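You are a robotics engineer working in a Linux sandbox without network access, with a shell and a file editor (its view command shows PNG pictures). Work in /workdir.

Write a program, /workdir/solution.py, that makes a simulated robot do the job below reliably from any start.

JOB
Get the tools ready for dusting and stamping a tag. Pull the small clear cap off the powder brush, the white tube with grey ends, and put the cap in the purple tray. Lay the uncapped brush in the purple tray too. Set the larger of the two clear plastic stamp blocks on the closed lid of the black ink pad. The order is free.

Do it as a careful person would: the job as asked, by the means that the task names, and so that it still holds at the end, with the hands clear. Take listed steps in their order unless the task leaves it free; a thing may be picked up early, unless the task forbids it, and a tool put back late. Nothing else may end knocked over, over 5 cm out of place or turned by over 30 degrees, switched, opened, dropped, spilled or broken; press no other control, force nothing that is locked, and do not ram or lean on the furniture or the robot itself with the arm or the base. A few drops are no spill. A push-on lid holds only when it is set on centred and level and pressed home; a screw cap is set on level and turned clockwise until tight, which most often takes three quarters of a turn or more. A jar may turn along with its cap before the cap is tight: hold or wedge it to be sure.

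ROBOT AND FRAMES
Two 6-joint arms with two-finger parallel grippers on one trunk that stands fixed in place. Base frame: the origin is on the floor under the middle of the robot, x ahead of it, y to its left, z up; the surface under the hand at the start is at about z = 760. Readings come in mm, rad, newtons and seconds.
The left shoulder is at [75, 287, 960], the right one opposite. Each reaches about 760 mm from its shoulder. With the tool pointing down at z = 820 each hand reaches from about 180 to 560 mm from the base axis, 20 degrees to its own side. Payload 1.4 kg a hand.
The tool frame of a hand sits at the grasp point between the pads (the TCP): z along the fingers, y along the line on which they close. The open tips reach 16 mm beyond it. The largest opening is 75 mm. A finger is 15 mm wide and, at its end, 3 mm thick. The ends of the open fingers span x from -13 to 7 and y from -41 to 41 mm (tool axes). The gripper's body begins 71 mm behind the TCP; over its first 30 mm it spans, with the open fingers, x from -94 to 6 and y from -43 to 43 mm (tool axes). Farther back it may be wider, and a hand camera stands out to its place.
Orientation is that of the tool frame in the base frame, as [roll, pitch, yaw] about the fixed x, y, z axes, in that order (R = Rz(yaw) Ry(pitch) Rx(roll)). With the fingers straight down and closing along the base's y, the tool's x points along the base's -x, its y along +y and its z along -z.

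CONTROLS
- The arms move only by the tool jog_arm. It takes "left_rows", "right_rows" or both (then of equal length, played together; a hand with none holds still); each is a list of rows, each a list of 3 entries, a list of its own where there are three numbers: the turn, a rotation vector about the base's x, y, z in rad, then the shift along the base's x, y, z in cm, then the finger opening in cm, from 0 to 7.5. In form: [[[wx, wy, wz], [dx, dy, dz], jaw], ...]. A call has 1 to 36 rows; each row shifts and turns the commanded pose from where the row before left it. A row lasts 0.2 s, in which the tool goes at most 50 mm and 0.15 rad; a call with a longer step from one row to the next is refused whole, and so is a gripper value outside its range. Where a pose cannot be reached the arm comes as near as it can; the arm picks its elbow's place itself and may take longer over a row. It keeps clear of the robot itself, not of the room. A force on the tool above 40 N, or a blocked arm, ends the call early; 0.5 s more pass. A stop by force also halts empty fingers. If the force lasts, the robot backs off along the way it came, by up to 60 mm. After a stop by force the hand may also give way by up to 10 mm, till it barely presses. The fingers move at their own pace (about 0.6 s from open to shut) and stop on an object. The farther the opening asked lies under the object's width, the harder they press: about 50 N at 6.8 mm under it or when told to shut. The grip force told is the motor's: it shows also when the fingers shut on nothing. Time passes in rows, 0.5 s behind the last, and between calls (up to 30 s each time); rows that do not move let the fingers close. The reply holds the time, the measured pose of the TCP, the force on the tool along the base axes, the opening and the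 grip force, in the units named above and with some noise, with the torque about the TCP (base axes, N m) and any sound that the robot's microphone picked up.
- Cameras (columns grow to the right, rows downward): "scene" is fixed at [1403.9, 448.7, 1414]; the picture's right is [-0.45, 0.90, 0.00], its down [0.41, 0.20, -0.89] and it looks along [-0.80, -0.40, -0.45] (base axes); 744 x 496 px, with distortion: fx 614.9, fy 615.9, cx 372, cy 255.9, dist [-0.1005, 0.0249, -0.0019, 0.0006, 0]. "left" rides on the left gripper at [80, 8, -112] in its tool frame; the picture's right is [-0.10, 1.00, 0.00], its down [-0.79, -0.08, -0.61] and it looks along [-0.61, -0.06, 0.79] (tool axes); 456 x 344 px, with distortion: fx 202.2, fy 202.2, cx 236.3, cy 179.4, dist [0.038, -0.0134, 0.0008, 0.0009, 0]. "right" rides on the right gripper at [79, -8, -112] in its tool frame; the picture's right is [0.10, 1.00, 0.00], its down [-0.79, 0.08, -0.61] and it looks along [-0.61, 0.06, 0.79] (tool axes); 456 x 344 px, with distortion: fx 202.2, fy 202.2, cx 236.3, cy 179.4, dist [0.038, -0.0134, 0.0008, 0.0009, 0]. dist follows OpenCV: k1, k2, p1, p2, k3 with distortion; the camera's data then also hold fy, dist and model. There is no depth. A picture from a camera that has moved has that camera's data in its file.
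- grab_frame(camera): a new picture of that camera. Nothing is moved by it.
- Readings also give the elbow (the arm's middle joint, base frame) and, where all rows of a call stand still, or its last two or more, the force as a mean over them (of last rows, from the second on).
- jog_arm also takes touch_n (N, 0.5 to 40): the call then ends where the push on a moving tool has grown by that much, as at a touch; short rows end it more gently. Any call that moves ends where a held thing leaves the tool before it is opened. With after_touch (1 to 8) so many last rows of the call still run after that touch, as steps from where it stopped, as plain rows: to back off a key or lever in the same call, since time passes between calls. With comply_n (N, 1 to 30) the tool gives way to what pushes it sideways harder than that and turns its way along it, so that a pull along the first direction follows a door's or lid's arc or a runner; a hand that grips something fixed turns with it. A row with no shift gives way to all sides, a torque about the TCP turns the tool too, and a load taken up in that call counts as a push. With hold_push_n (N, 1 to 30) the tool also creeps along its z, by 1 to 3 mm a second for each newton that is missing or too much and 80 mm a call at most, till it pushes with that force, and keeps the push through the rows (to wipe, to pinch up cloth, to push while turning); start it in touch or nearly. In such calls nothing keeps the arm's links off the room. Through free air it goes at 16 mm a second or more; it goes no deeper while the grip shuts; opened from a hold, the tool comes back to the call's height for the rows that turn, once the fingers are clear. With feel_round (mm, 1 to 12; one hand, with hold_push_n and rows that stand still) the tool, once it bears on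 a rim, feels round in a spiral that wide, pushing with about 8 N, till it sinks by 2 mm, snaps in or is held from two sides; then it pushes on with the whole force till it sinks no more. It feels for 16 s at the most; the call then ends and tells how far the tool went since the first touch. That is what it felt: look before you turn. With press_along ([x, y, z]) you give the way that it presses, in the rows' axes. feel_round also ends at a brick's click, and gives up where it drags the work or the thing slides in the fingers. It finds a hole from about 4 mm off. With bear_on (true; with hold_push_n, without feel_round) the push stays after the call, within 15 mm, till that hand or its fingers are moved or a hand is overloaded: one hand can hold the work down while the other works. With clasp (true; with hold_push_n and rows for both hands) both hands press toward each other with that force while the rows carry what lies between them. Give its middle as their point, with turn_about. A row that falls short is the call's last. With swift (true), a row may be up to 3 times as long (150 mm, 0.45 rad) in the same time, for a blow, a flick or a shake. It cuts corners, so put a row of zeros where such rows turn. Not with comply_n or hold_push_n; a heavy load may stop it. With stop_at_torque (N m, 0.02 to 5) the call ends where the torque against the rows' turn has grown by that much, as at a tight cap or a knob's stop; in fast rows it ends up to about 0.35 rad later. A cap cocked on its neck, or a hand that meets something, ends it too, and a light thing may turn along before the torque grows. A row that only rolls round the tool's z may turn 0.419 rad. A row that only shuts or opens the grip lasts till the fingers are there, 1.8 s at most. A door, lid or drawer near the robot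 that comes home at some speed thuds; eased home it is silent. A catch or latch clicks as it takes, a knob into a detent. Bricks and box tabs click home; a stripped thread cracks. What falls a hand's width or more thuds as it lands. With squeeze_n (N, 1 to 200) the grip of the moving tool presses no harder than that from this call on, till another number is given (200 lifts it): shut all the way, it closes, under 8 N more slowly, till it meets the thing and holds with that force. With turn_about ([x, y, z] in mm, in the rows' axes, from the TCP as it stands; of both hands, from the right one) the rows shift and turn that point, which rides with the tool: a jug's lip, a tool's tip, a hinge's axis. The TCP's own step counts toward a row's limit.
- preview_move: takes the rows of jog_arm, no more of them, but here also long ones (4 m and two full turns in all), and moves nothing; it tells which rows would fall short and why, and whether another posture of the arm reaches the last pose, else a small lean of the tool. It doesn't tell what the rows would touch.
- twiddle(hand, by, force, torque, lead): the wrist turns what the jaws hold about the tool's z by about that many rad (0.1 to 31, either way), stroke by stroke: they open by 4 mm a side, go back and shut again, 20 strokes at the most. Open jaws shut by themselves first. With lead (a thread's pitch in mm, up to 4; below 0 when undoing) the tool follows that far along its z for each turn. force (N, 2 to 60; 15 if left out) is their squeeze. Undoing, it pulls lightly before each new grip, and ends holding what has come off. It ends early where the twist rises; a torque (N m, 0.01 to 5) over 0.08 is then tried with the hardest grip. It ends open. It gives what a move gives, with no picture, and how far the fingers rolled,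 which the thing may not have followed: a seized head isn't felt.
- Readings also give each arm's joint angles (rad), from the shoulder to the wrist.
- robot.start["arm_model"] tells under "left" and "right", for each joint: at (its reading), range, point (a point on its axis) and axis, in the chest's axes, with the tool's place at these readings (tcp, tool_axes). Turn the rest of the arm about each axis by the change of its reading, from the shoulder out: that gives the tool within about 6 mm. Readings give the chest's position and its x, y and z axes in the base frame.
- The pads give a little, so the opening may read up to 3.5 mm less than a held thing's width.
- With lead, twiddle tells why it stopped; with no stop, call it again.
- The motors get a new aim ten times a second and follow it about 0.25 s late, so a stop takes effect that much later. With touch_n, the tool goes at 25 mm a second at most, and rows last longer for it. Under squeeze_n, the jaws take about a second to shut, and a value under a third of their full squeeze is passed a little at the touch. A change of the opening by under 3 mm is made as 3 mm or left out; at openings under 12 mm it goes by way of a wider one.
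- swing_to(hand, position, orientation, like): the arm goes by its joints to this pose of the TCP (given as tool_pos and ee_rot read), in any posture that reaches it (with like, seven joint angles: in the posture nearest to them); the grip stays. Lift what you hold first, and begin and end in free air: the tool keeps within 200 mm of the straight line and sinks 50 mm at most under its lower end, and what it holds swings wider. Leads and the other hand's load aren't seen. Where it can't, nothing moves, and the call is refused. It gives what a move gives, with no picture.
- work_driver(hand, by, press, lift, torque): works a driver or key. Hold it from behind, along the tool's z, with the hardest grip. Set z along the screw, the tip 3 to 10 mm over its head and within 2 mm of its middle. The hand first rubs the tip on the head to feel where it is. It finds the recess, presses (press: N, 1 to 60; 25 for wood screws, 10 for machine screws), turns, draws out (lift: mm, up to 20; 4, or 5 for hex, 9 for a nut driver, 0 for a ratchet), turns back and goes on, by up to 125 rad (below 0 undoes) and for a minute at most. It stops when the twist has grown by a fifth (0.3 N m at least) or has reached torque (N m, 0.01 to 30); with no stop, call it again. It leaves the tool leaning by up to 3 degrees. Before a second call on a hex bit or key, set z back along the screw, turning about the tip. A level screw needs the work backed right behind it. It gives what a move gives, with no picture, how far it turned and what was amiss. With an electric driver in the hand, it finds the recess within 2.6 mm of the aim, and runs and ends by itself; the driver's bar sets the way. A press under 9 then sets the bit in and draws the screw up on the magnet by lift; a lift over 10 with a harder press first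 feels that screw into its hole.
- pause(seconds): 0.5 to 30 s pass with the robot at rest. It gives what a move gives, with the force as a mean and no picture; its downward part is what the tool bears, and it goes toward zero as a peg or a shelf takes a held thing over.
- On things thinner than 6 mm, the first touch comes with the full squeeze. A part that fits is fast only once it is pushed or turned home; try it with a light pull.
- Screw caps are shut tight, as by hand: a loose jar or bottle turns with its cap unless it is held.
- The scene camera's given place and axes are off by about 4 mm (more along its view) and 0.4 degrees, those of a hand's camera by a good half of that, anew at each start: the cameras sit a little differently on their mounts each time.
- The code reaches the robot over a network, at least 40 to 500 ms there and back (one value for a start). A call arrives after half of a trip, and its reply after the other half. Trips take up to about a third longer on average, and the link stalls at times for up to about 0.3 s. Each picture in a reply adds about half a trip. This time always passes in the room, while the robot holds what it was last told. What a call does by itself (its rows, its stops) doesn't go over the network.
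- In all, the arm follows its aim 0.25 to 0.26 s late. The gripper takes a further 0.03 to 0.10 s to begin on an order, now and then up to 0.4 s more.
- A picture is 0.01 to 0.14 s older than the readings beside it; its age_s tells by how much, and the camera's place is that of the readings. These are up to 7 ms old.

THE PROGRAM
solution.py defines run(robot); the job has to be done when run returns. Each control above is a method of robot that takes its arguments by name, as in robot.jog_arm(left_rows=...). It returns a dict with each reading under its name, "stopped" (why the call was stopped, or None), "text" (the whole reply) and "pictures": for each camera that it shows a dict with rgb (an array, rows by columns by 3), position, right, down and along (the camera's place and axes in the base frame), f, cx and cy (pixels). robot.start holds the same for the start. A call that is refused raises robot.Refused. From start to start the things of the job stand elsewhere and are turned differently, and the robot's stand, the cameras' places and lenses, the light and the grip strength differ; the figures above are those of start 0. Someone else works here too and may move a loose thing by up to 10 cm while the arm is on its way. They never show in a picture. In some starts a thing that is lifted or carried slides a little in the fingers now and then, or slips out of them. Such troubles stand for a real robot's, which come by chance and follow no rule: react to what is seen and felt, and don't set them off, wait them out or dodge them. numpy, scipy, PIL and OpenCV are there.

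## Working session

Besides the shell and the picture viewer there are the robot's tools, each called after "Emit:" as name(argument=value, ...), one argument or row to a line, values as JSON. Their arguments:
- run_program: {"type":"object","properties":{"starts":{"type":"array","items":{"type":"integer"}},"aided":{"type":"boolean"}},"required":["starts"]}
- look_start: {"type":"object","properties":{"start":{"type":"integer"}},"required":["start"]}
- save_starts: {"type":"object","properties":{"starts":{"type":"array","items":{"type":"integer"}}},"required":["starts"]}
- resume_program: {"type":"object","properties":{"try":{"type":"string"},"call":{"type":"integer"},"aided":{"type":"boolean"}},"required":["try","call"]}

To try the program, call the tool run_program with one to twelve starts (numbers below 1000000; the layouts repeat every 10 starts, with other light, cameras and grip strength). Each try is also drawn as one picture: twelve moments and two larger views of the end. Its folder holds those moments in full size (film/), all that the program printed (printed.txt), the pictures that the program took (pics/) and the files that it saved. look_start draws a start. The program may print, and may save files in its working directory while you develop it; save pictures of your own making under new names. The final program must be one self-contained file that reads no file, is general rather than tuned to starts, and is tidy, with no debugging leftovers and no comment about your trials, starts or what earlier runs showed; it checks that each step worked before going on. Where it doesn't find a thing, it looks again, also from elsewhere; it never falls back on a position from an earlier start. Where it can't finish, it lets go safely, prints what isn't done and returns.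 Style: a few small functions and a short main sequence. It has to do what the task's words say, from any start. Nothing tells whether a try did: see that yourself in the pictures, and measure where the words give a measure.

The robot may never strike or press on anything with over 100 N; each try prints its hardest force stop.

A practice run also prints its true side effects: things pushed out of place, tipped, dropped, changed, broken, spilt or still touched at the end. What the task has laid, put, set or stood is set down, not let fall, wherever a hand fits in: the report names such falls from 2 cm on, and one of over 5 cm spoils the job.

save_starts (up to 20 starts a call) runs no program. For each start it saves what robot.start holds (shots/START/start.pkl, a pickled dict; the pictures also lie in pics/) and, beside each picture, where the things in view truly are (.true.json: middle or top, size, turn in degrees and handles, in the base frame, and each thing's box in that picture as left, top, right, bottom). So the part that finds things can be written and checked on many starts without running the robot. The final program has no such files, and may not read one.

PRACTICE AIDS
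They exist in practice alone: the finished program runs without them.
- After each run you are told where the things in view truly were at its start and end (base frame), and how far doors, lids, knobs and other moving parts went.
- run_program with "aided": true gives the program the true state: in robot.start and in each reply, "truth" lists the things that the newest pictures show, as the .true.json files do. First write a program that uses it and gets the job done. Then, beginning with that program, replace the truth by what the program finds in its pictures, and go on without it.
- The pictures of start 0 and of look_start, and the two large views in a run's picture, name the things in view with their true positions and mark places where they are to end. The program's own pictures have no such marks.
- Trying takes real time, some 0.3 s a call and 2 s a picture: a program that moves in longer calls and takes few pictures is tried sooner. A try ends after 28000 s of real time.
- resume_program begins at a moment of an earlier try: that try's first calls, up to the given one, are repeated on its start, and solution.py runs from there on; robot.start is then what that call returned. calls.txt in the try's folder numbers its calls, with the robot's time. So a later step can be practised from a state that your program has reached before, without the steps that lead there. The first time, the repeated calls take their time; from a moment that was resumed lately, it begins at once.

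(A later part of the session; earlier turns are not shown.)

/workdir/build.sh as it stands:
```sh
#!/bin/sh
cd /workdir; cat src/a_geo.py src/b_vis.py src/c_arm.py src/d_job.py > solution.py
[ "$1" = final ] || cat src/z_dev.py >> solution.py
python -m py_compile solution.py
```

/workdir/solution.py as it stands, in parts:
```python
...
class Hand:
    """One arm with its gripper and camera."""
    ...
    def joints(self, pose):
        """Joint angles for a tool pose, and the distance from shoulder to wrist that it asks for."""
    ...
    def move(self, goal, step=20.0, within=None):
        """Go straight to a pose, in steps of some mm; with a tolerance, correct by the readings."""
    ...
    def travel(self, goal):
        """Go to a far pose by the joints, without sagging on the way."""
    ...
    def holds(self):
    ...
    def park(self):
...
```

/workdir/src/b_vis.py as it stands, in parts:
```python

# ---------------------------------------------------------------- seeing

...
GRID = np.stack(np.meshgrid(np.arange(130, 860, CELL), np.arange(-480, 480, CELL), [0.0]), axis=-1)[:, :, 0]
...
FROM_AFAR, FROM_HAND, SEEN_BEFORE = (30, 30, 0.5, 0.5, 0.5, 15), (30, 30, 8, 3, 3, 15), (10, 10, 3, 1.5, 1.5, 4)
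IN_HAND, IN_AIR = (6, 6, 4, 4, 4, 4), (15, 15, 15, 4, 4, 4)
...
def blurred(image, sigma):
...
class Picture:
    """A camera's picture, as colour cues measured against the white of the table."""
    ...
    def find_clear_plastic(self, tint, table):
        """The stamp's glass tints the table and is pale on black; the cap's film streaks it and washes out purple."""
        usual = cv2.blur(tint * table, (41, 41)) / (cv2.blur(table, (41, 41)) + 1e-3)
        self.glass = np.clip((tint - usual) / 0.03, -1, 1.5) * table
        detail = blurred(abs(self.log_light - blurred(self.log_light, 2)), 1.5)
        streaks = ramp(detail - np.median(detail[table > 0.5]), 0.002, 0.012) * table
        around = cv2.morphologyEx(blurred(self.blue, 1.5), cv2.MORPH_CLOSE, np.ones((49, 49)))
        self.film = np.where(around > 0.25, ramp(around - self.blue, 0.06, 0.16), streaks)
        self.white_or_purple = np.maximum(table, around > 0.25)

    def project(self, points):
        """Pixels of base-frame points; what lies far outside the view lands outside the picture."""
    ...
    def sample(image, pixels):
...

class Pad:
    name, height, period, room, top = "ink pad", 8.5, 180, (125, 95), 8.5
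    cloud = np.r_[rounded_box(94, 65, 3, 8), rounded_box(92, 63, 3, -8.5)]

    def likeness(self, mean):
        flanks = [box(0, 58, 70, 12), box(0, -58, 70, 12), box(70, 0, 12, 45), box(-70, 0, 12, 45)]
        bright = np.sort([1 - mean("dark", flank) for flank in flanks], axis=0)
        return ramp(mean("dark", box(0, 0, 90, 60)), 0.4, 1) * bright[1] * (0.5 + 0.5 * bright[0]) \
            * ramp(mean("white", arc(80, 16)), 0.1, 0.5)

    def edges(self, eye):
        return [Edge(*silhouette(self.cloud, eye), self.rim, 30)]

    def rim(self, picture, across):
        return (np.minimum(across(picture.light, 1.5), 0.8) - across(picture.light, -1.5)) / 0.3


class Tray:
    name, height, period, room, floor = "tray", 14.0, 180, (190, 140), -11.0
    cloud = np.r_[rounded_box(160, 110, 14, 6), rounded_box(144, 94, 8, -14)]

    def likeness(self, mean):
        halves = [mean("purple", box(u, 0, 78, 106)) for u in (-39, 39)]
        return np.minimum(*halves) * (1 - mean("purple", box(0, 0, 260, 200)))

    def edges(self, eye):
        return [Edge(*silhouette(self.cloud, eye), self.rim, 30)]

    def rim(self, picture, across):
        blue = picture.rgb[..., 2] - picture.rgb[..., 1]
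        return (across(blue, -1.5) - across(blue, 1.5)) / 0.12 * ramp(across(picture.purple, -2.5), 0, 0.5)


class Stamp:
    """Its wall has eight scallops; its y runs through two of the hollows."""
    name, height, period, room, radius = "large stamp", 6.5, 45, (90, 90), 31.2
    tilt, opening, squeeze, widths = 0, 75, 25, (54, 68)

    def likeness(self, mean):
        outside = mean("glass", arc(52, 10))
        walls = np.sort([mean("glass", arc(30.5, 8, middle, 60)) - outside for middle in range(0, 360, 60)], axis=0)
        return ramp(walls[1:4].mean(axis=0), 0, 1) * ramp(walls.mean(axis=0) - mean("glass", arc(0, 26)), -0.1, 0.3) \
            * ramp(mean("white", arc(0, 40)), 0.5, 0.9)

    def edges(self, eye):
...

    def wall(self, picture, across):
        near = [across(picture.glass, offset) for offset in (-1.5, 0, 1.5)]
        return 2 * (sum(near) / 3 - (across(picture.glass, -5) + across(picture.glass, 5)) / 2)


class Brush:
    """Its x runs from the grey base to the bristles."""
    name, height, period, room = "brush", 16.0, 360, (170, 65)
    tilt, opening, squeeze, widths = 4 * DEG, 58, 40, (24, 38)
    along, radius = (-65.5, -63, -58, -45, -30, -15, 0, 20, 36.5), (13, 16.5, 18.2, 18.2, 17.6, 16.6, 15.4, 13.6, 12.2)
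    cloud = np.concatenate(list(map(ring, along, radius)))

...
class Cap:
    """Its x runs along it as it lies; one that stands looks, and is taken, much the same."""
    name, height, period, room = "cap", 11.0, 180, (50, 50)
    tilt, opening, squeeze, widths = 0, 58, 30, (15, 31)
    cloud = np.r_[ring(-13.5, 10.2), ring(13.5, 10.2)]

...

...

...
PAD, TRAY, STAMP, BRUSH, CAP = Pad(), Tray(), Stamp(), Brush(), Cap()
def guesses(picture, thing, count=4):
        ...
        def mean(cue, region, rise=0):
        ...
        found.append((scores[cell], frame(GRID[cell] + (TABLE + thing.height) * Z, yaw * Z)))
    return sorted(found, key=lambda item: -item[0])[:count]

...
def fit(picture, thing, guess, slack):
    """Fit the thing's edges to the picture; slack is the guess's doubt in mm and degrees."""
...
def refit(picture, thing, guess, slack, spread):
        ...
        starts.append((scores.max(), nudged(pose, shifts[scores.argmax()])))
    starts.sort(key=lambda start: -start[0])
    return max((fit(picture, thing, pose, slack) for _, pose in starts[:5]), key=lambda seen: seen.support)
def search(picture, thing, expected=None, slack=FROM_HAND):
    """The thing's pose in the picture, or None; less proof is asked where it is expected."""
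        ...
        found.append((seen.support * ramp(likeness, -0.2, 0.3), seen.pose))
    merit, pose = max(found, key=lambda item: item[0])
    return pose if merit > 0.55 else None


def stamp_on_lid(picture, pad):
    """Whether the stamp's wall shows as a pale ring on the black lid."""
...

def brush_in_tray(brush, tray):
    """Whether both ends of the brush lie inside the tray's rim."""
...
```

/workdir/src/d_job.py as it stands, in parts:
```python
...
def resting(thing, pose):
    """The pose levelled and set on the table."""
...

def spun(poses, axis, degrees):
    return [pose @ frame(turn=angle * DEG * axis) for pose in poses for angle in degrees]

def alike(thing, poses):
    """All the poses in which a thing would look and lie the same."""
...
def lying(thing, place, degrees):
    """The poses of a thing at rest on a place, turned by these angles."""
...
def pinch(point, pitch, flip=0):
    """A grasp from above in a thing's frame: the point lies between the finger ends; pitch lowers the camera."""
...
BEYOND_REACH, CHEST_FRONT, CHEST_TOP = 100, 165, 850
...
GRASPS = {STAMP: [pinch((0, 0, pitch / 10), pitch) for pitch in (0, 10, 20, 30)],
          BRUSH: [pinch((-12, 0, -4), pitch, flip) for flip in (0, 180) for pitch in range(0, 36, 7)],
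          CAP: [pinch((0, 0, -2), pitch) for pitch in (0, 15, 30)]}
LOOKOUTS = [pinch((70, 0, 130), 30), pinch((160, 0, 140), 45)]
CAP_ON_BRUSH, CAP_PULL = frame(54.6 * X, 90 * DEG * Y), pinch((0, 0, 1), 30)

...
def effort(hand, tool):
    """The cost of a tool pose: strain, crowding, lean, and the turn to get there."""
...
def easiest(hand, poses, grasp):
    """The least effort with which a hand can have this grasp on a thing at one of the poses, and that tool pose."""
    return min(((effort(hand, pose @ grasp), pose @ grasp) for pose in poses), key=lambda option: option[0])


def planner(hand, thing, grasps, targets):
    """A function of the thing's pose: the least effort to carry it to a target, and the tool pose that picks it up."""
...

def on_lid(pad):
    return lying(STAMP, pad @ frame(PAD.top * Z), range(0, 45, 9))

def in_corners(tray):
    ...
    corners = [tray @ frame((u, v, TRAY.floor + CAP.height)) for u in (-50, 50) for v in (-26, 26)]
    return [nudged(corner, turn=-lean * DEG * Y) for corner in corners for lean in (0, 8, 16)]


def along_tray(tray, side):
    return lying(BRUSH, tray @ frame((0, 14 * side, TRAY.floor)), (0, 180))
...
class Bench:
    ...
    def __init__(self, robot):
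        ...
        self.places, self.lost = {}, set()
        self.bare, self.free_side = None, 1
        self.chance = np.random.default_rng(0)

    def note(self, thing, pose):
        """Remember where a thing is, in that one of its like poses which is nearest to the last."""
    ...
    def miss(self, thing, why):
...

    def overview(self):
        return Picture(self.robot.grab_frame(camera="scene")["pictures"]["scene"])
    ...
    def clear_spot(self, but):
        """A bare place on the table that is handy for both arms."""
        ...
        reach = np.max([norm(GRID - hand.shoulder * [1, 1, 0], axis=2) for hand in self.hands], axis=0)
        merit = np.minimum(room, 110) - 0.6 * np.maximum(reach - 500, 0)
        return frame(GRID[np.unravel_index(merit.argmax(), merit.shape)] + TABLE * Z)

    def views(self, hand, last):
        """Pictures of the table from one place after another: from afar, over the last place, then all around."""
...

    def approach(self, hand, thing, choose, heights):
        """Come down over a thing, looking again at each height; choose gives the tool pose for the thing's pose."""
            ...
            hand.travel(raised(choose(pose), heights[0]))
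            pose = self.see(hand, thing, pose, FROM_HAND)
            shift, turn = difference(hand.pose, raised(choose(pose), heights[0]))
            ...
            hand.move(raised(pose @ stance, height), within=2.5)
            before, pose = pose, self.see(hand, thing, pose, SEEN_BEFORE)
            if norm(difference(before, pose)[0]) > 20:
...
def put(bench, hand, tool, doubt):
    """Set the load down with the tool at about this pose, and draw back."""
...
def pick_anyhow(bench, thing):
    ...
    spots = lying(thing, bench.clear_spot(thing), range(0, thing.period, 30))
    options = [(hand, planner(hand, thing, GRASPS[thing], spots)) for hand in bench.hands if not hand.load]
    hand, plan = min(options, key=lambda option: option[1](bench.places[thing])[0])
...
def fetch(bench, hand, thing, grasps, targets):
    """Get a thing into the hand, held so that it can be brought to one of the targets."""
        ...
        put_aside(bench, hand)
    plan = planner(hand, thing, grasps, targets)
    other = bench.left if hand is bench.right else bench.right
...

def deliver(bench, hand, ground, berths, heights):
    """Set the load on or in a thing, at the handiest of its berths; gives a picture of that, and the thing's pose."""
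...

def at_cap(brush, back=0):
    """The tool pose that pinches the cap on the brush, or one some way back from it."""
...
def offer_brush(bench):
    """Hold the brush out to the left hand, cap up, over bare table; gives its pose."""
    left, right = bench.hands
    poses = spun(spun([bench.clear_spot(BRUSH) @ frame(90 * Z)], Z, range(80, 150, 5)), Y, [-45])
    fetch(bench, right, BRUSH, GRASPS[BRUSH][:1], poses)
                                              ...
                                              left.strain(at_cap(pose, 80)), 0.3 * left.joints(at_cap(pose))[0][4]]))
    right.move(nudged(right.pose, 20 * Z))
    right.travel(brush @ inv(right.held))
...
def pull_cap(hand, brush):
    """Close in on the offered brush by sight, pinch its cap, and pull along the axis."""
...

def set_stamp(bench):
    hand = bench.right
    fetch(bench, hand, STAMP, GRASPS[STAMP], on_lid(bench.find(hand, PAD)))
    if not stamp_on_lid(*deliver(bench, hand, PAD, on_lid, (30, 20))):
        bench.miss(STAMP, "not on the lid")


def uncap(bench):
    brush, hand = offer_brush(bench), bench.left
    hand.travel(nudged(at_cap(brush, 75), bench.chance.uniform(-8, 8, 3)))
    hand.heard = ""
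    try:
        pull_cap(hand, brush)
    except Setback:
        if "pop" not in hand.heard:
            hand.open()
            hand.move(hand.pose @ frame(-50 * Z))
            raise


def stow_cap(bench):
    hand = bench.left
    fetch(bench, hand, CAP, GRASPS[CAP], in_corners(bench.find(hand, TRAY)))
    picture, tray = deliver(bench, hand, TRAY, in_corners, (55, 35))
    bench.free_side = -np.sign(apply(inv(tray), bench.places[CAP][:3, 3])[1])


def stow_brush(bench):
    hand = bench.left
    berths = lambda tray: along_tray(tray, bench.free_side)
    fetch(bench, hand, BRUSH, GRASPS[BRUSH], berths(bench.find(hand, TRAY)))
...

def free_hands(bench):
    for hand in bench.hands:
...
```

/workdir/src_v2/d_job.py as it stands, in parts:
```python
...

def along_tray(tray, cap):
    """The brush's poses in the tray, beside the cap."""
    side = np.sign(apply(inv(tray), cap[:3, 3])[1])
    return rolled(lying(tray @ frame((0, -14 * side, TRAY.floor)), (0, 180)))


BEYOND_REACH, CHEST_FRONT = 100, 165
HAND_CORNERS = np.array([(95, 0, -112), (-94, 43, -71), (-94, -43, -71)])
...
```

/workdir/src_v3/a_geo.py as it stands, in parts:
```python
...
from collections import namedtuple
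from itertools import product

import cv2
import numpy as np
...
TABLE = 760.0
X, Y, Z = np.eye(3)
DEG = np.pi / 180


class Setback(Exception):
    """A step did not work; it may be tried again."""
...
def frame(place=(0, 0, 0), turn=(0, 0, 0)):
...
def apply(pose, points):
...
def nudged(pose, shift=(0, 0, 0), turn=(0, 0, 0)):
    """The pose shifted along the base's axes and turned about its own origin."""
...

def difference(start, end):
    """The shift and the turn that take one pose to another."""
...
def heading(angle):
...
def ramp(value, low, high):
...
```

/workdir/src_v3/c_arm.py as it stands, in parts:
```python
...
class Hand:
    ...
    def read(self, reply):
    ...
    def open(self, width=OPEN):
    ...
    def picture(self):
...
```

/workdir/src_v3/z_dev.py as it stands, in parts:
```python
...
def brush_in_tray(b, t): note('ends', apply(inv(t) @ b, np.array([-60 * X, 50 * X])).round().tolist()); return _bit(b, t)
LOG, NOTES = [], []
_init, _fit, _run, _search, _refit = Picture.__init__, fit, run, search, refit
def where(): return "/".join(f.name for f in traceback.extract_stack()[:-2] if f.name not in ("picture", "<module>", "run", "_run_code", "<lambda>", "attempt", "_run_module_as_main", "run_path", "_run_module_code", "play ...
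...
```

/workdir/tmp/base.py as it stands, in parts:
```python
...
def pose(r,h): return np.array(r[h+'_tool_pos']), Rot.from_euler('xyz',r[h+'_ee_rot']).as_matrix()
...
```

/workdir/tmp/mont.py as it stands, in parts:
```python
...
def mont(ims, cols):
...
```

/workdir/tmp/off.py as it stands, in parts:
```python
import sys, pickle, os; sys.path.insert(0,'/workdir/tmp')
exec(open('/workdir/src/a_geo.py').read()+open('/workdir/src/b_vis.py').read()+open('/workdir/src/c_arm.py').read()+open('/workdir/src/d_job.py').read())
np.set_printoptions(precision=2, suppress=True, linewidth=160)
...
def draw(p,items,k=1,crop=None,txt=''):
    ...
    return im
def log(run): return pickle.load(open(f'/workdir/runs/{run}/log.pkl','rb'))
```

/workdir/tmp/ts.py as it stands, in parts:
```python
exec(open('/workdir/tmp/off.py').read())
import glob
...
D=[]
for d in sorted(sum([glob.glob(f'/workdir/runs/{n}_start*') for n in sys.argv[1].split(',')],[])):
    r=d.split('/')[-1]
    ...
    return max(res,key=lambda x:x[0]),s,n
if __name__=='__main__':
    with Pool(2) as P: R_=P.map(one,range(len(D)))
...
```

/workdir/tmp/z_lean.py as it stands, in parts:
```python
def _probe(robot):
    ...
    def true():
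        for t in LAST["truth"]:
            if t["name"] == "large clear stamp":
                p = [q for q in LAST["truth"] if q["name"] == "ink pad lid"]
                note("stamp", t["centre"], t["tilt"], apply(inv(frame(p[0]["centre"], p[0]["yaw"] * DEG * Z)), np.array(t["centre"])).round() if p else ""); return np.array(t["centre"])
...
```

View /workdir/tmp/m0.png

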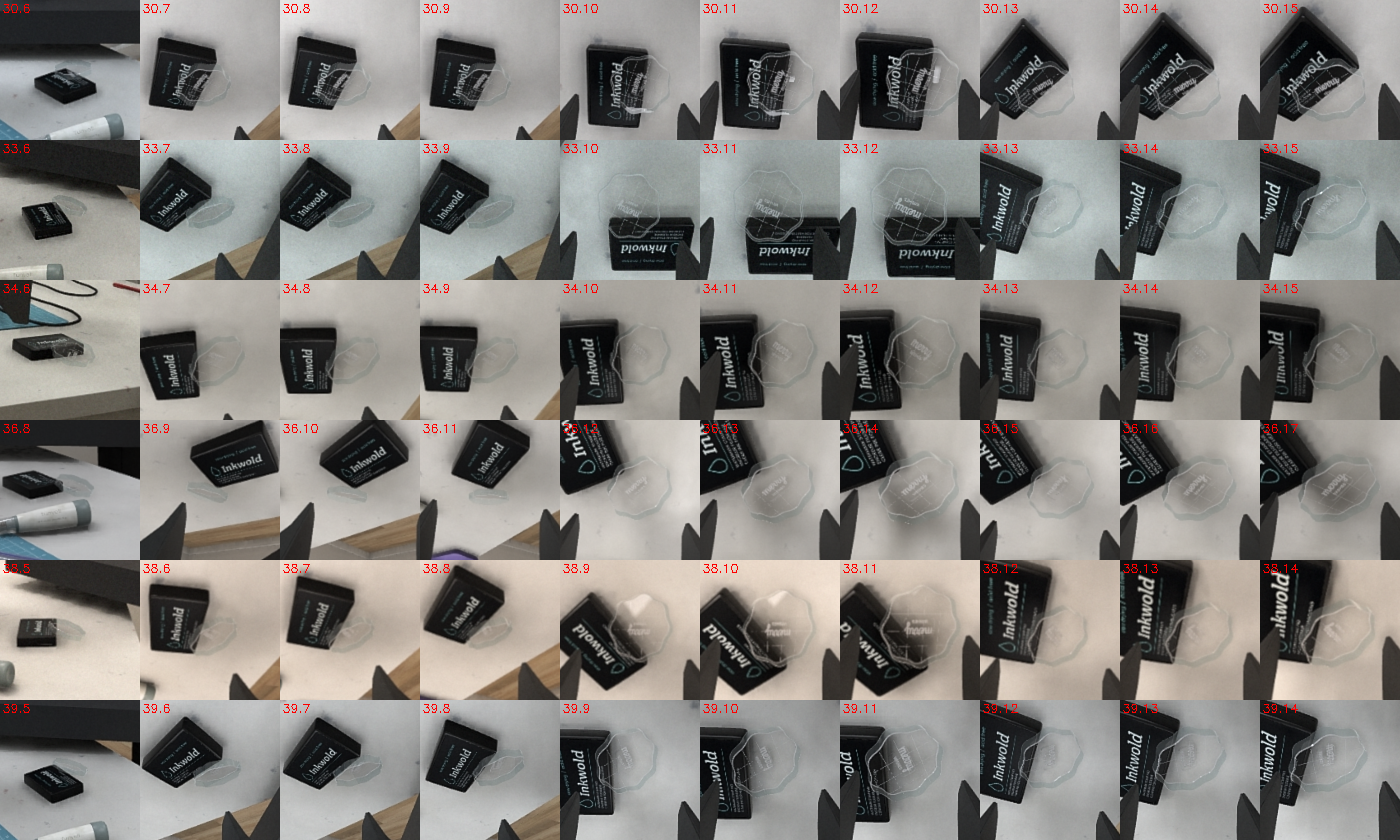

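```bash
cd /workdir && python - <<'E'
s=open('src/b_vis.py').read()
a=s.index('def stamp_on_lid'); b=s.index('def brush_in_tray')
s=s[:a]+'''def stamp_at_pad(picture, pad):
    """The stamp's pose where it lies on the lid, leans on the pad or lies beside it, or None."""
    spots = np.array(list(product(range(-100, 101, 2), range(-86, 87, 2), [0])), float)
    beyond = spots - np.clip(spots, (-47, -32.5, 0), (47, 32.5, 0))
    gap = norm(beyond, axis=1, keepdims=True)
    slope = 2 * PAD.height / (gap + 29) * (gap > 0) * (gap < STAMP.radius)
    turns = np.cross(Z, beyond) * slope / np.maximum(gap, 1e-6)
    spots[:, 2:] = STAMP.height * np.cos(slope) + np.where(gap > 0, 28 * np.sin(slope) - PAD.height, PAD.height)
    axes = Rotation.from_rotvec(turns).as_matrix().transpose(0, 2, 1)

    def share(radius):
        pixels = picture.project(apply(pad, spots[:, None] + radius * heading(np.arange(0, 360, 6) * DEG) @ axes))
        wall = picture.sample(np.clip(picture.glass + picture.pale, 0, 1), pixels).sum(axis=1)
        return wall / np.maximum(picture.sample(picture.white_or_black, pixels).sum(axis=1), 40)

    scores = share(STAMP.radius) - (share(STAMP.radius - 8) + share(STAMP.radius + 7)) / 2
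    best = scores.argmax()
    fits = [fit(picture, STAMP, pose, IN_HAND) for pose in spun([pad @ frame(spots[best], turns[best])], Z, (0, 15, 30))]
    seen = max(fits, key=lambda seen: seen.support)
    return seen, scores[best]


'''+s[b:]
s=s.replace('''        detail = blurred(abs''','''        gloss = cv2.morphologyEx(self.light, cv2.MORPH_OPEN, np.ones((13, 13)))
        black = cv2.erode(np.float32(gloss < 0.3), np.ones((5, 5)))
        self.pale = ramp(self.light - gloss, 0.02, 0.1) * black
        detail = blurred(abs''').replace("self.white_or_purple = np.maximum(table, around > 0.25)","self.white_or_black, self.white_or_purple = np.maximum(table, black), np.maximum(table, around > 0.25)")
s=s.replace('''        near = [across(picture.glass, offset) for offset in (-1.5, 0, 1.5)]
        return 2 * (sum(near) / 3 - (across(picture.glass, -5) + across(picture.glass, 5)) / 2)''','''        mean = lambda offsets: np.mean([across(picture.glass + picture.pale, offset) for offset in offsets], axis=0)
        return 2.5 * (mean((-1.5, 0, 1.5)) - mean((-5, 5)))''')
open('src/b_vis.py','w').write(s)
# spun belongs with the geometry
d=open('src/d_job.py').read(); a=d.index('def spun('); b=d.index('def alike(')
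g=open('src/a_geo.py').read().replace('def difference(',d[a:b]+'def difference(')
open('src/a_geo.py','w').write(g); open('src/d_job.py','w').write(d[:a]+d[b:])
E
cat > tmp/tp.py <<'E'
exec(open('/workdir/tmp/off.py').read())
import glob
from multiprocessing import Pool
D=[]
for d in sorted(sum([glob.glob(f'/workdir/runs/{n}_start*') for n in sys.argv[1].split(',')],[])):
    r=d.split('/')[-1]; st=None
    if not os.path.exists(d+'/log.pkl'): continue
    for i,e in enumerate(log(r)):
        t=[t for t in e['truth'] or [] if t['name']=='large clear stamp']; st=t[0] if t else st
        pad=[q for q in e['truth'] or [] if q['name']=='ink pad lid']
        if pad and st and e['cam']!='scene' and st['centre'][2]<790:
            P_=frame(np.add(pad[0]['centre'],[0,0,-3.5]),pad[0]['yaw']*DEG*Z); p=Picture(e['data']); u=p.project(P_[:3,3])
            if norm(P_[:3,3]-p.eye)<330 and 60<u[0]<400 and 30<u[1]<190 and (st['centre'][2]>769 or len(D)%2==0 or i%2): D.append((r,i,e,st,P_))
def one(k):
    r,i,e,t,P_=D[k]; p=Picture(e['data'],480,FROM_HAND)
    pad=search(p,PAD,P_)
    if pad is None: return None
    pad=max(spun([pad],Z,(0,180)),key=lambda q:q[:3,0]@P_[:3,0])
    s,sc=stamp_at_pad(p,pad); rel=apply(inv(P_),np.array(t['centre']))
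    return s,sc,apply(inv(pad),s.pose[:3,3])-rel,rel,pad
if __name__=='__main__':
    with Pool(2) as P: R_=P.map(one,range(len(D)))
    ims=[];pos=[];neg=[]
    for (r,i,e,t,P_),x in zip(D,R_):
        if x is None: print('nopad',r,i); continue
        s,sc,err,rel,pad=x; near=(abs(rel[:2])<(100,86)).all(); p=Picture(e['data'])
        (pos if near and norm(err)<12 else neg).append((sc,s.support))
        if (near and (norm(err)>6 or sc<.45)) or (not near and sc>.3):
            ims.append(cv2.resize(draw(p,[(STAMP,s.pose),(PAD,pad)],1,140),(160,160))); cv2.putText(ims[-1],f'{sc:.2f} s{s.support:.2f} e{norm(err):.0f}',(2,12),0,0.4,(0,0,255) if near else (255,0,0),1); cv2.putText(ims[-1],f'{r[1:3]}_{r[9:]}.{i} z{err[2]:.0f}',(2,154),0,0.4,(255,100,0),1)
    for n,a in ('pos',pos),('neg',neg): a=np.array(a); print(n,len(a),*[np.percentile(v,[0,5,25,50,75,95,100]) for v in (a[:,0],a[:,1],a[:,0]*a[:,1])],sep='\n  ')
    print(len(ims)); cv2.imwrite('/workdir/tmp/m0.png',mont(ims[:45],9))
E
OMP_NUM_THREADS=1 python tmp/tp.py 016,019,020,021
```

```text
pos
  89
  [0.25 0.34 0.49 0.61 0.71 0.79 0.82]
  [0.51 0.63 0.74 0.89 0.93 0.97 0.99]
  [0.17 0.23 0.37 0.53 0.64 0.75 0.78]
neg
  35
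  [0.16 0.16 0.22 0.24 0.32 0.44 0.61]
  [0.19 0.2  0.26 0.49 0.71 0.93 0.94]
  [0.03 0.04 0.06 0.13 0.22 0.35 0.58]
46
```

View /workdir/tmp/m0.png

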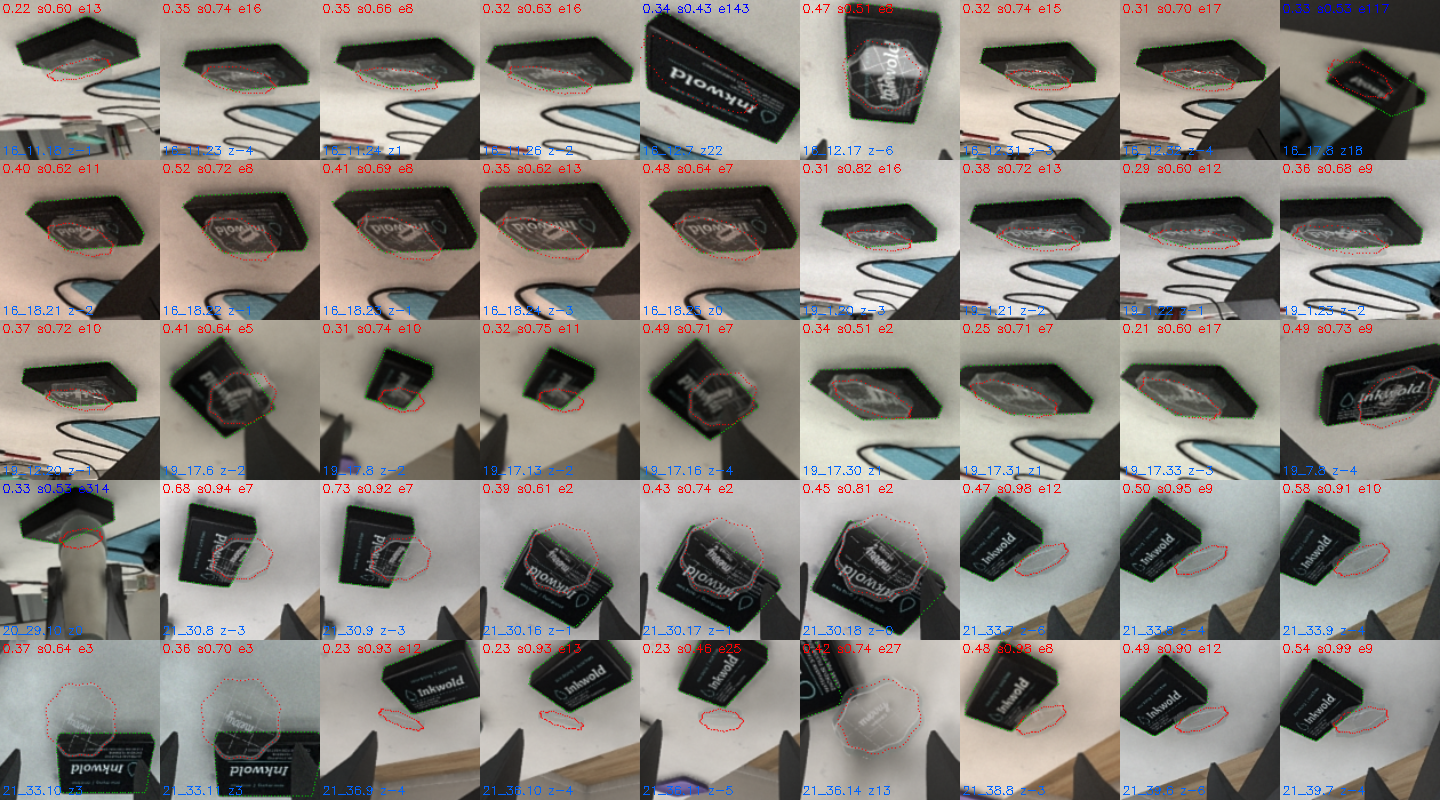

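```bash
cd /workdir && echo pulls $(cat runs/*/notes.txt | grep -c "grip left cap") pops $(cat runs/*/notes.txt | grep -c "heard: pop") && python - <<'E'
import re
s=open('src/b_vis.py').read()
s=s.replace("    return seen, scores[best]\n","    return seen.pose if seen.support + scores[best] > 0.92 else None\n")
s=s[:s.index('\n\ndef brush_in_tray')]
s=s.replace('''    name, height, period, room, top = "ink pad", 8.5, 180, (125, 95), 8.5
''','''    name, height, period, room, proof = "ink pad", 8.5, 180, (125, 95), 0.5
    floor, bounds = 8.5, (28, 16, 25)
''').replace('''    name, height, period, room, floor = "tray", 14.0, 180, (190, 140), -11.0
''','''    name, height, period, room, proof = "tray", 14.0, 180, (190, 140), 0.4
    floor, bounds = -11.0, (78, 45, 20)
''').replace('''    name, height, period, room, radius = "large stamp", 6.5, 45, (90, 90), 31.2
    tilt, opening, squeeze, widths = 0, 75, 25, (54, 68)
''','''    name, height, period, room, proof = "large stamp", 6.5, 45, (90, 90), 0.55
    tilt, ends, opening, squeeze, widths = 0, [0], 75, 25, (54, 68)
    radius = 31.2
''').replace('''    name, height, period, room = "brush", 16.0, 360, (170, 65)
    tilt, opening, squeeze, widths = 4 * DEG, 58, 40, (24, 38)
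''','''    name, height, period, room, proof = "brush", 16.0, 360, (170, 65), 0.52
    tilt, ends, opening, squeeze, widths = 4 * DEG, [-60, 50], 58, 40, (24, 38)
''').replace('''    name, height, period, room = "cap", 11.0, 180, (50, 50)
    tilt, opening, squeeze, widths = 0, 58, 30, (15, 31)
''','''    name, height, period, room, proof = "cap", 11.0, 180, (50, 50), 0.5
    tilt, ends, opening, squeeze, widths = 0, [0], 50, 30, (15, 31)
''').replace("merit > 0.55","merit > thing.proof")
s=s.replace('''class Pad:''','''# A thing has the height of its middle over the table, the turn after which it looks the same, the room that it
# needs, and the proof asked of a sighting. Its likeness finds it from above; its edges are then fitted.
# It is well placed when its ends, along its x, lie within the bounds of what it rests on.

class Pad:''')
open('src/b_vis.py','w').write(s)

d=open('src/d_job.py').read()
def sub(old,new):
    global d
    assert d.count(old)==1,old
    d=d.replace(old,new)
def cut(a,b,new):
    global d
    i=d.index(a); j=d.index(b,i); d=d[:i]+new+d[j:]
sub("CAP: [pinch((0, 0, -2), pitch) for","CAP: [pinch((0, 0, pitch / 10 - 2), pitch) for")
sub("frame(54.6 * X, 90 * DEG * Y), pinch((0, 0, 1), 30)","frame(51.6 * X, 90 * DEG * Y), pinch((0, 0, 4), 30)")
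sub("pad @ frame(PAD.top * Z)","pad @ frame(PAD.floor * Z)")
cut("def planner(","def on_lid",'''def planner(bench, hand, thing, grasps, targets):
    """A function of the thing's pose: the least effort to carry it to a target, and the tool pose that picks it up."""
    onward = [easiest(hand, alike(thing, targets), grasp)[0] for grasp in grasps]

    def plan(pose):
        tools = [(twin @ grasp, later) for grasp, later in zip(grasps, onward) for twin in alike(thing, [pose])]
        return min(((effort(hand, tool) + bench.clash(thing, tool) + later, tool) for tool, later in tools), key=FIRST)
    return plan


''')
d=d.replace("key=lambda option: option[0]","key=FIRST")
sub("    return [nudged(corner, turn=-lean * DEG * Y) for corner in corners for lean in (0, 8, 16)]",
    "    return [nudged(pose, turn=-lean * DEG * Y) for pose in spun(corners, Z, range(0, 180, 15)) for lean in (0, 8, 16)]")
cut("def along_tray(","# ------",'''def along_tray(tray, cap):
    """The brush's poses in the tray, on the side away from the cap."""
    side = -1 if apply(inv(tray), cap[:3, 3])[1] > 0 else 1
    return lying(BRUSH, tray @ frame((0, 14 * side, TRAY.floor)), (0, 180))


''')
sub("        self.bare, self.free_side = None, 1\n        self.chance = np.random.default_rng(0)","        self.bare, self.chance = None, np.random.default_rng(0)")
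sub('''    def overview(self):''','''    def near(self, thing, other):
        return {thing, other} <= self.places.keys() and norm(difference(self.places[thing], self.places[other])[0]) < 110

    def clash(self, thing, tool):
        """The cost of the open fingers coming down on or near the other things."""
        tips = apply(tool, np.outer([-1, 1], Y * thing.opening / 2) + 16 * Z)
        depths = [(np.array(other.room) / 2 - abs(apply(inv(pose), tips)[:, :2])).min(axis=1)
                  for other, pose in self.places.items() if other is not thing]
        return 3 * ramp(np.array(depths), 0, 30).sum()

    def overview(self):''')
sub("merit = np.minimum(room, 110) - 0.6 * np.maximum(reach - 500, 0)","merit = np.minimum(room, 110) - 0.6 * np.maximum(reach - 500, 0) - np.maximum(CHEST_FRONT + 170 - GRID[..., 0], 0)")
cut("    def views(","    def approach(",'''    def look_at(self, hand, point):
        """Bring the hand's camera to bear on a point of the table; tells whether it could."""
        ways = spun([frame([*point[:2], TABLE])], Z, self.chance.uniform(0, 360, 24))
        cost, tool = min((easiest(hand, ways, view) for view in LOOKOUTS), key=FIRST)
        if cost < BEYOND_REACH:
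            hand.travel(tool)
        return cost < BEYOND_REACH

    def views(self, hand, last):
        """Pictures of the table from one place after another: from afar, over the last place, then all around."""
        for each in self.hands:
            each.park()
        yield self.overview()
        points = [hand.shoulder + far * heading(-hand.sign * angle * DEG) for far in (380, 560) for angle in (5, 30, 55)]
        if last is not None:
            points = sorted(points + [last[:3, 3]], key=lambda point: norm(point - last[:3, 3]))
        yield from (hand.picture() for point in points if self.look_at(hand, point))

    def locate(self, picture, thing, expected=None, slack=FROM_HAND):
        """Search a picture for a thing; by the pad, the stamp need not lie on the table."""
        if thing is STAMP and picture.slack is FROM_HAND and self.near(STAMP, PAD):
            pad = search(picture, PAD, self.places[PAD])
            pose = None if pad is None else stamp_at_pad(picture, pad)
            if pose is not None:
                return pose
            if expected is not None and (abs(apply(inv(self.places[PAD]), expected[:3, 3])[:2]) < (60, 45)).all():
                expected = None
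        return search(picture, thing, expected, slack)

    def find(self, hand, thing):
        """Where the thing is. If it is lost, look for it; from afar only a new place is believed."""
        last = self.places.get(thing)
        if last is not None and thing not in self.lost:
            return last
        for picture in self.views(hand, last):
            pose = self.locate(picture, thing)
            if pose is not None and (picture.slack is FROM_HAND or last is None or norm(difference(last, pose)[0]) > 25):
                return resting(thing, self.note(thing, pose))
        self.miss(thing, "nowhere to be seen")

    def see(self, picture, thing, expected, slack=FROM_HAND):
        """The pose of a thing that a hand's picture should show."""
        pose = self.locate(picture, thing, expected, slack)
        if pose is None:
            self.miss(thing, "not where it was")
        return self.note(thing, pose)

''')
sub("self.see(hand, thing, pose, FROM_HAND)","self.see(hand.picture(), thing, pose)")
sub("self.see(hand, thing, pose, SEEN_BEFORE)","self.see(hand.picture(), thing, pose, SEEN_BEFORE)")
sub("planner(hand, thing, GRASPS[thing], spots)","planner(bench, hand, thing, GRASPS[thing], spots)")
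sub("plan = planner(hand, thing, grasps, targets)","plan = planner(bench, hand, thing, grasps, targets)")
cut("def deliver(","def at_cap(",'''def lies_well(bench, hand, thing, ground):
    """Whether the hand, from where it is, sees the thing well placed on or in its ground."""
    picture = hand.picture()
    base, pose = [bench.see(picture, each, bench.places[each]) for each in (ground, thing)]
    return (abs(apply(inv(base) @ pose, np.outer(thing.ends, X))) < ground.bounds).all()


def place(bench, hand, thing, ground, berths, heights):
    """Set a thing on or in its ground, at the handiest berth, unless it has come to lie there; check by sight."""
    if thing in bench.lost:
        point = bench.find(hand, thing)[:3, 3]
        if bench.near(thing, ground) and bench.look_at(hand, point) and lies_well(bench, hand, thing, ground):
            return
    fetch(bench, hand, thing, GRASPS[thing], berths(bench.find(hand, ground)))
    choose = lambda pose: easiest(hand, alike(thing, berths(pose)), inv(hand.held))[1]
    put(bench, hand, bench.approach(hand, ground, choose, heights)[1], 9)
    if not lies_well(bench, hand, thing, ground):
        bench.miss(thing, f"not well placed on the {ground.name}")


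''')
cut("    poses = spun(spun([bench.clear_spot(BRUSH)","    right.move(nudged(right.pose, 20 * Z))",'''    spot = bench.clear_spot(BRUSH) @ frame(90 * Z)
    poses = spun(spun([nudged(spot, far * X) for far in (0, 30, -30)], Z, range(80, 150, 5)), Y, [-45])
    fetch(bench, right, BRUSH, GRASPS[BRUSH][:1], poses)
    brush = min(poses, key=lambda pose: effort(right, pose @ inv(right.held)) + norm(pose[:3, 3] - spot[:3, 3]) / 100
                + effort(left, at_cap(pose)) + effort(left, at_cap(pose, 80)) + 0.2 * left.joints(at_cap(pose))[0][4] ** 2)
''')
cut("def set_stamp(","def free_hands(",'''def set_stamp(bench):
    place(bench, bench.right, STAMP, PAD, on_lid, (30, 20))


def uncap(bench):
    """The cap is off if it has popped, or if both hands have kept their hold through the pull."""
    brush, (left, right) = offer_brush(bench), bench.hands
    left.travel(nudged(at_cap(brush, 75), bench.chance.uniform(-8, 8, 3)))
    left.heard, width = "", right.width
    try:
        pull_cap(left, brush)
        if not right.holds() or abs(right.width - width) > 2:
            raise Setback("the brush has slipped")
    except Setback:
        if "pop" not in left.heard:
            left.open()
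            left.move(left.pose @ frame(-50 * Z))
            raise


def stow_cap(bench):
    place(bench, bench.left, CAP, TRAY, in_corners, (55, 35))


def stow_brush(bench):
    cap = bench.places.get(CAP, frame())
    place(bench, bench.left, BRUSH, TRAY, lambda tray: along_tray(tray, cap), (60, 38))


''')
open('src/d_job.py','w').write(d)
g=open('src/a_geo.py').read().replace("from itertools import product\n","from itertools import product\nfrom operator import itemgetter\n").replace("DEG = np.pi / 180\n","DEG = np.pi / 180\nFIRST = itemgetter(0)\n")
open('src/a_geo.py','w').write(g)
s=open('src/b_vis.py').read()
s=s.replace("sorted(found, key=lambda item: -item[0])","sorted(found, key=FIRST, reverse=True)").replace("starts.sort(key=lambda start: -start[0])","starts.sort(key=FIRST, reverse=True)").replace("max(found, key=lambda item: item[0])","max(found, key=FIRST)")
open('src/b_vis.py','w').write(s)
z=open('src/z_dev.py').read()
z=z.replace(z[z.index('_bit = '):z.index('LOG, NOTES')],'''_lw, _sap = lies_well, stamp_at_pad
def lies_well(bench, hand, thing, ground):
    r = _lw(bench, hand, thing, ground); note("LIES", thing.name, r, apply(inv(bench.places[ground]) @ bench.places[thing], np.outer(thing.ends, X)).round().tolist()); return r
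def stamp_at_pad(picture, pad):
    r = _sap(picture, pad); sup = [f[3] for f in picture.entry["fits"] if f[2] is r] or [0]
    picture.entry["result"].append(("Stamp", pad, r, sup[0])); note("atpad", None if r is None else apply(inv(pad), r[:3, 3]).round(), "%.2f" % sup[0]); return r
''')
open('src/z_dev.py','w').write(z)
E
./build.sh; grep -n "near(" src/d_job.py; python -m pyflakes solution.py 2>/dev/null | head
```

```text
pulls 25 pops 22
108:    def near(self, thing, other):
164:        if thing is STAMP and picture.slack is FROM_HAND and self.near(STAMP, PAD):
297:        if bench.near(thing, ground) and bench.look_at(hand, point) and lies_well(bench, hand, thing, ground):
```

```bash
cd /workdir && for f in runs/*/notes.txt; do a=$(grep -c "grip left cap" $f); b=$(grep -c "heard: pop" $f); [ $a != $b ] && echo $f $a $b && grep -E "grip left cap|SOUND" $f | cut -c1-150; done
```

```text
runs/011_start18/notes.txt 4 1
[79 t101 p18] grip left cap 0.0
[106 t128 p24] grip left cap 0.0
[135 t157 p30] grip left cap 0.0
[160 t182 p36] grip left cap 19.3
[161 t185 p36] SOUND ['heard: pop']
```

```bash
cd /workdir && cat > tmp/z_fault.py <<'E'

_play, FAULT = Hand.play, {}
def _play2(self, poses, **options):
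    if not FAULT:
        rng = np.random.default_rng(int(abs(self.robot.start["left_tool_pos"][0] * 10 + self.robot.start["right_tool_pos"][1] * 1000)) + SEED)
        for key, lo, hi, p in (("large stamp", "right"), 4, 14, .6), (("brush", "right"), 4, 45, .5), (("cap", "left"), 13, 40, .8), (("brush", "left"), 4, 24, .6):
            FAULT[key] = int(rng.integers(lo, hi)) if rng.random() < p else 10 ** 6
        note("FAULTS", FAULT)
    key = (self.load.name if self.load else None, self.side)
    if key in FAULT and not options:
        if FAULT[key] <= len(poses):
            _play(self, poses[:max(FAULT[key], 1)]); FAULT[key] = 10 ** 6
            for jaw in min(self.width / 10 + 2, 7.5), 0:
                self.read(self.robot.jog_arm(**{self.side + "_rows": [[[0, 0, 0], [0, 0, 0], jaw]] * 4}))
            note("INJECT", key, self.pose[:3, 3].round(), where())
            self.command = self.pose
            raise Setback("injected slip")
        FAULT[key] -= len(poses)
    _play(self, poses, **options)
Hand.play = _play2
SEED = 0
E
./build.sh && cat tmp/z_fault.py >> solution.py && cat > tmp/sumr.py <<'E'
"""python tmp/sumr.py NNN : the notable lines of each run's notes"""
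import sys,glob,re
for d in sorted(glob.glob(f'/workdir/runs/{sys.argv[1]}_start*'),key=lambda d:int(d.split('start')[-1])):
    N=open(d+'/notes.txt').read().splitlines(); print('==',d.split('/')[-1],N[-1].split(']')[0])
    for l in N:
        l=re.sub(r'(set_stamp|stow_cap|stow_brush)/place',r'\1',l).replace('/approach/see/miss','/see')
        m=re.search(r'(search|refit) \w+ .* (\d\.\d\d) ?(\[.*\])?',l)
        big=m and m.group(3) and max(abs(float(x)) for x in m.group(3).strip('[]').split())>(38 if 'refit left' in l else 28 if 'search' in l else 8)
        if 'STOP' in l: print('  ',re.sub(r'; the commanded pose.*? one','',l)[:130], re.findall(r"\(\[([^\]]*)\], \[[^\]]*\], ([\d.]+)",l))
        elif ('SETBACK' in l and 'stopped' not in l and 'injected' not in l) or 'INJECT' in l or ('LIES' in l and 'False' in l) or big or (m and float(m.group(2))<(.35 if 'tray' in l else float(sys.argv[2] if len(sys.argv)>2 else .45))): print('  ',l[:150])
    print('   grips',' '.join(l.split()[-1] for l in N if ' grip ' in l),'| touch',' '.join(re.findall(r'-?[\d.]+',l)[-1] for l in N if ' touch ' in l),'| lies',*[l.split('True')[1].replace('.0','') for l in N if 'LIES' in l and 'True' in l])
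E
```

```text
(no output)
```

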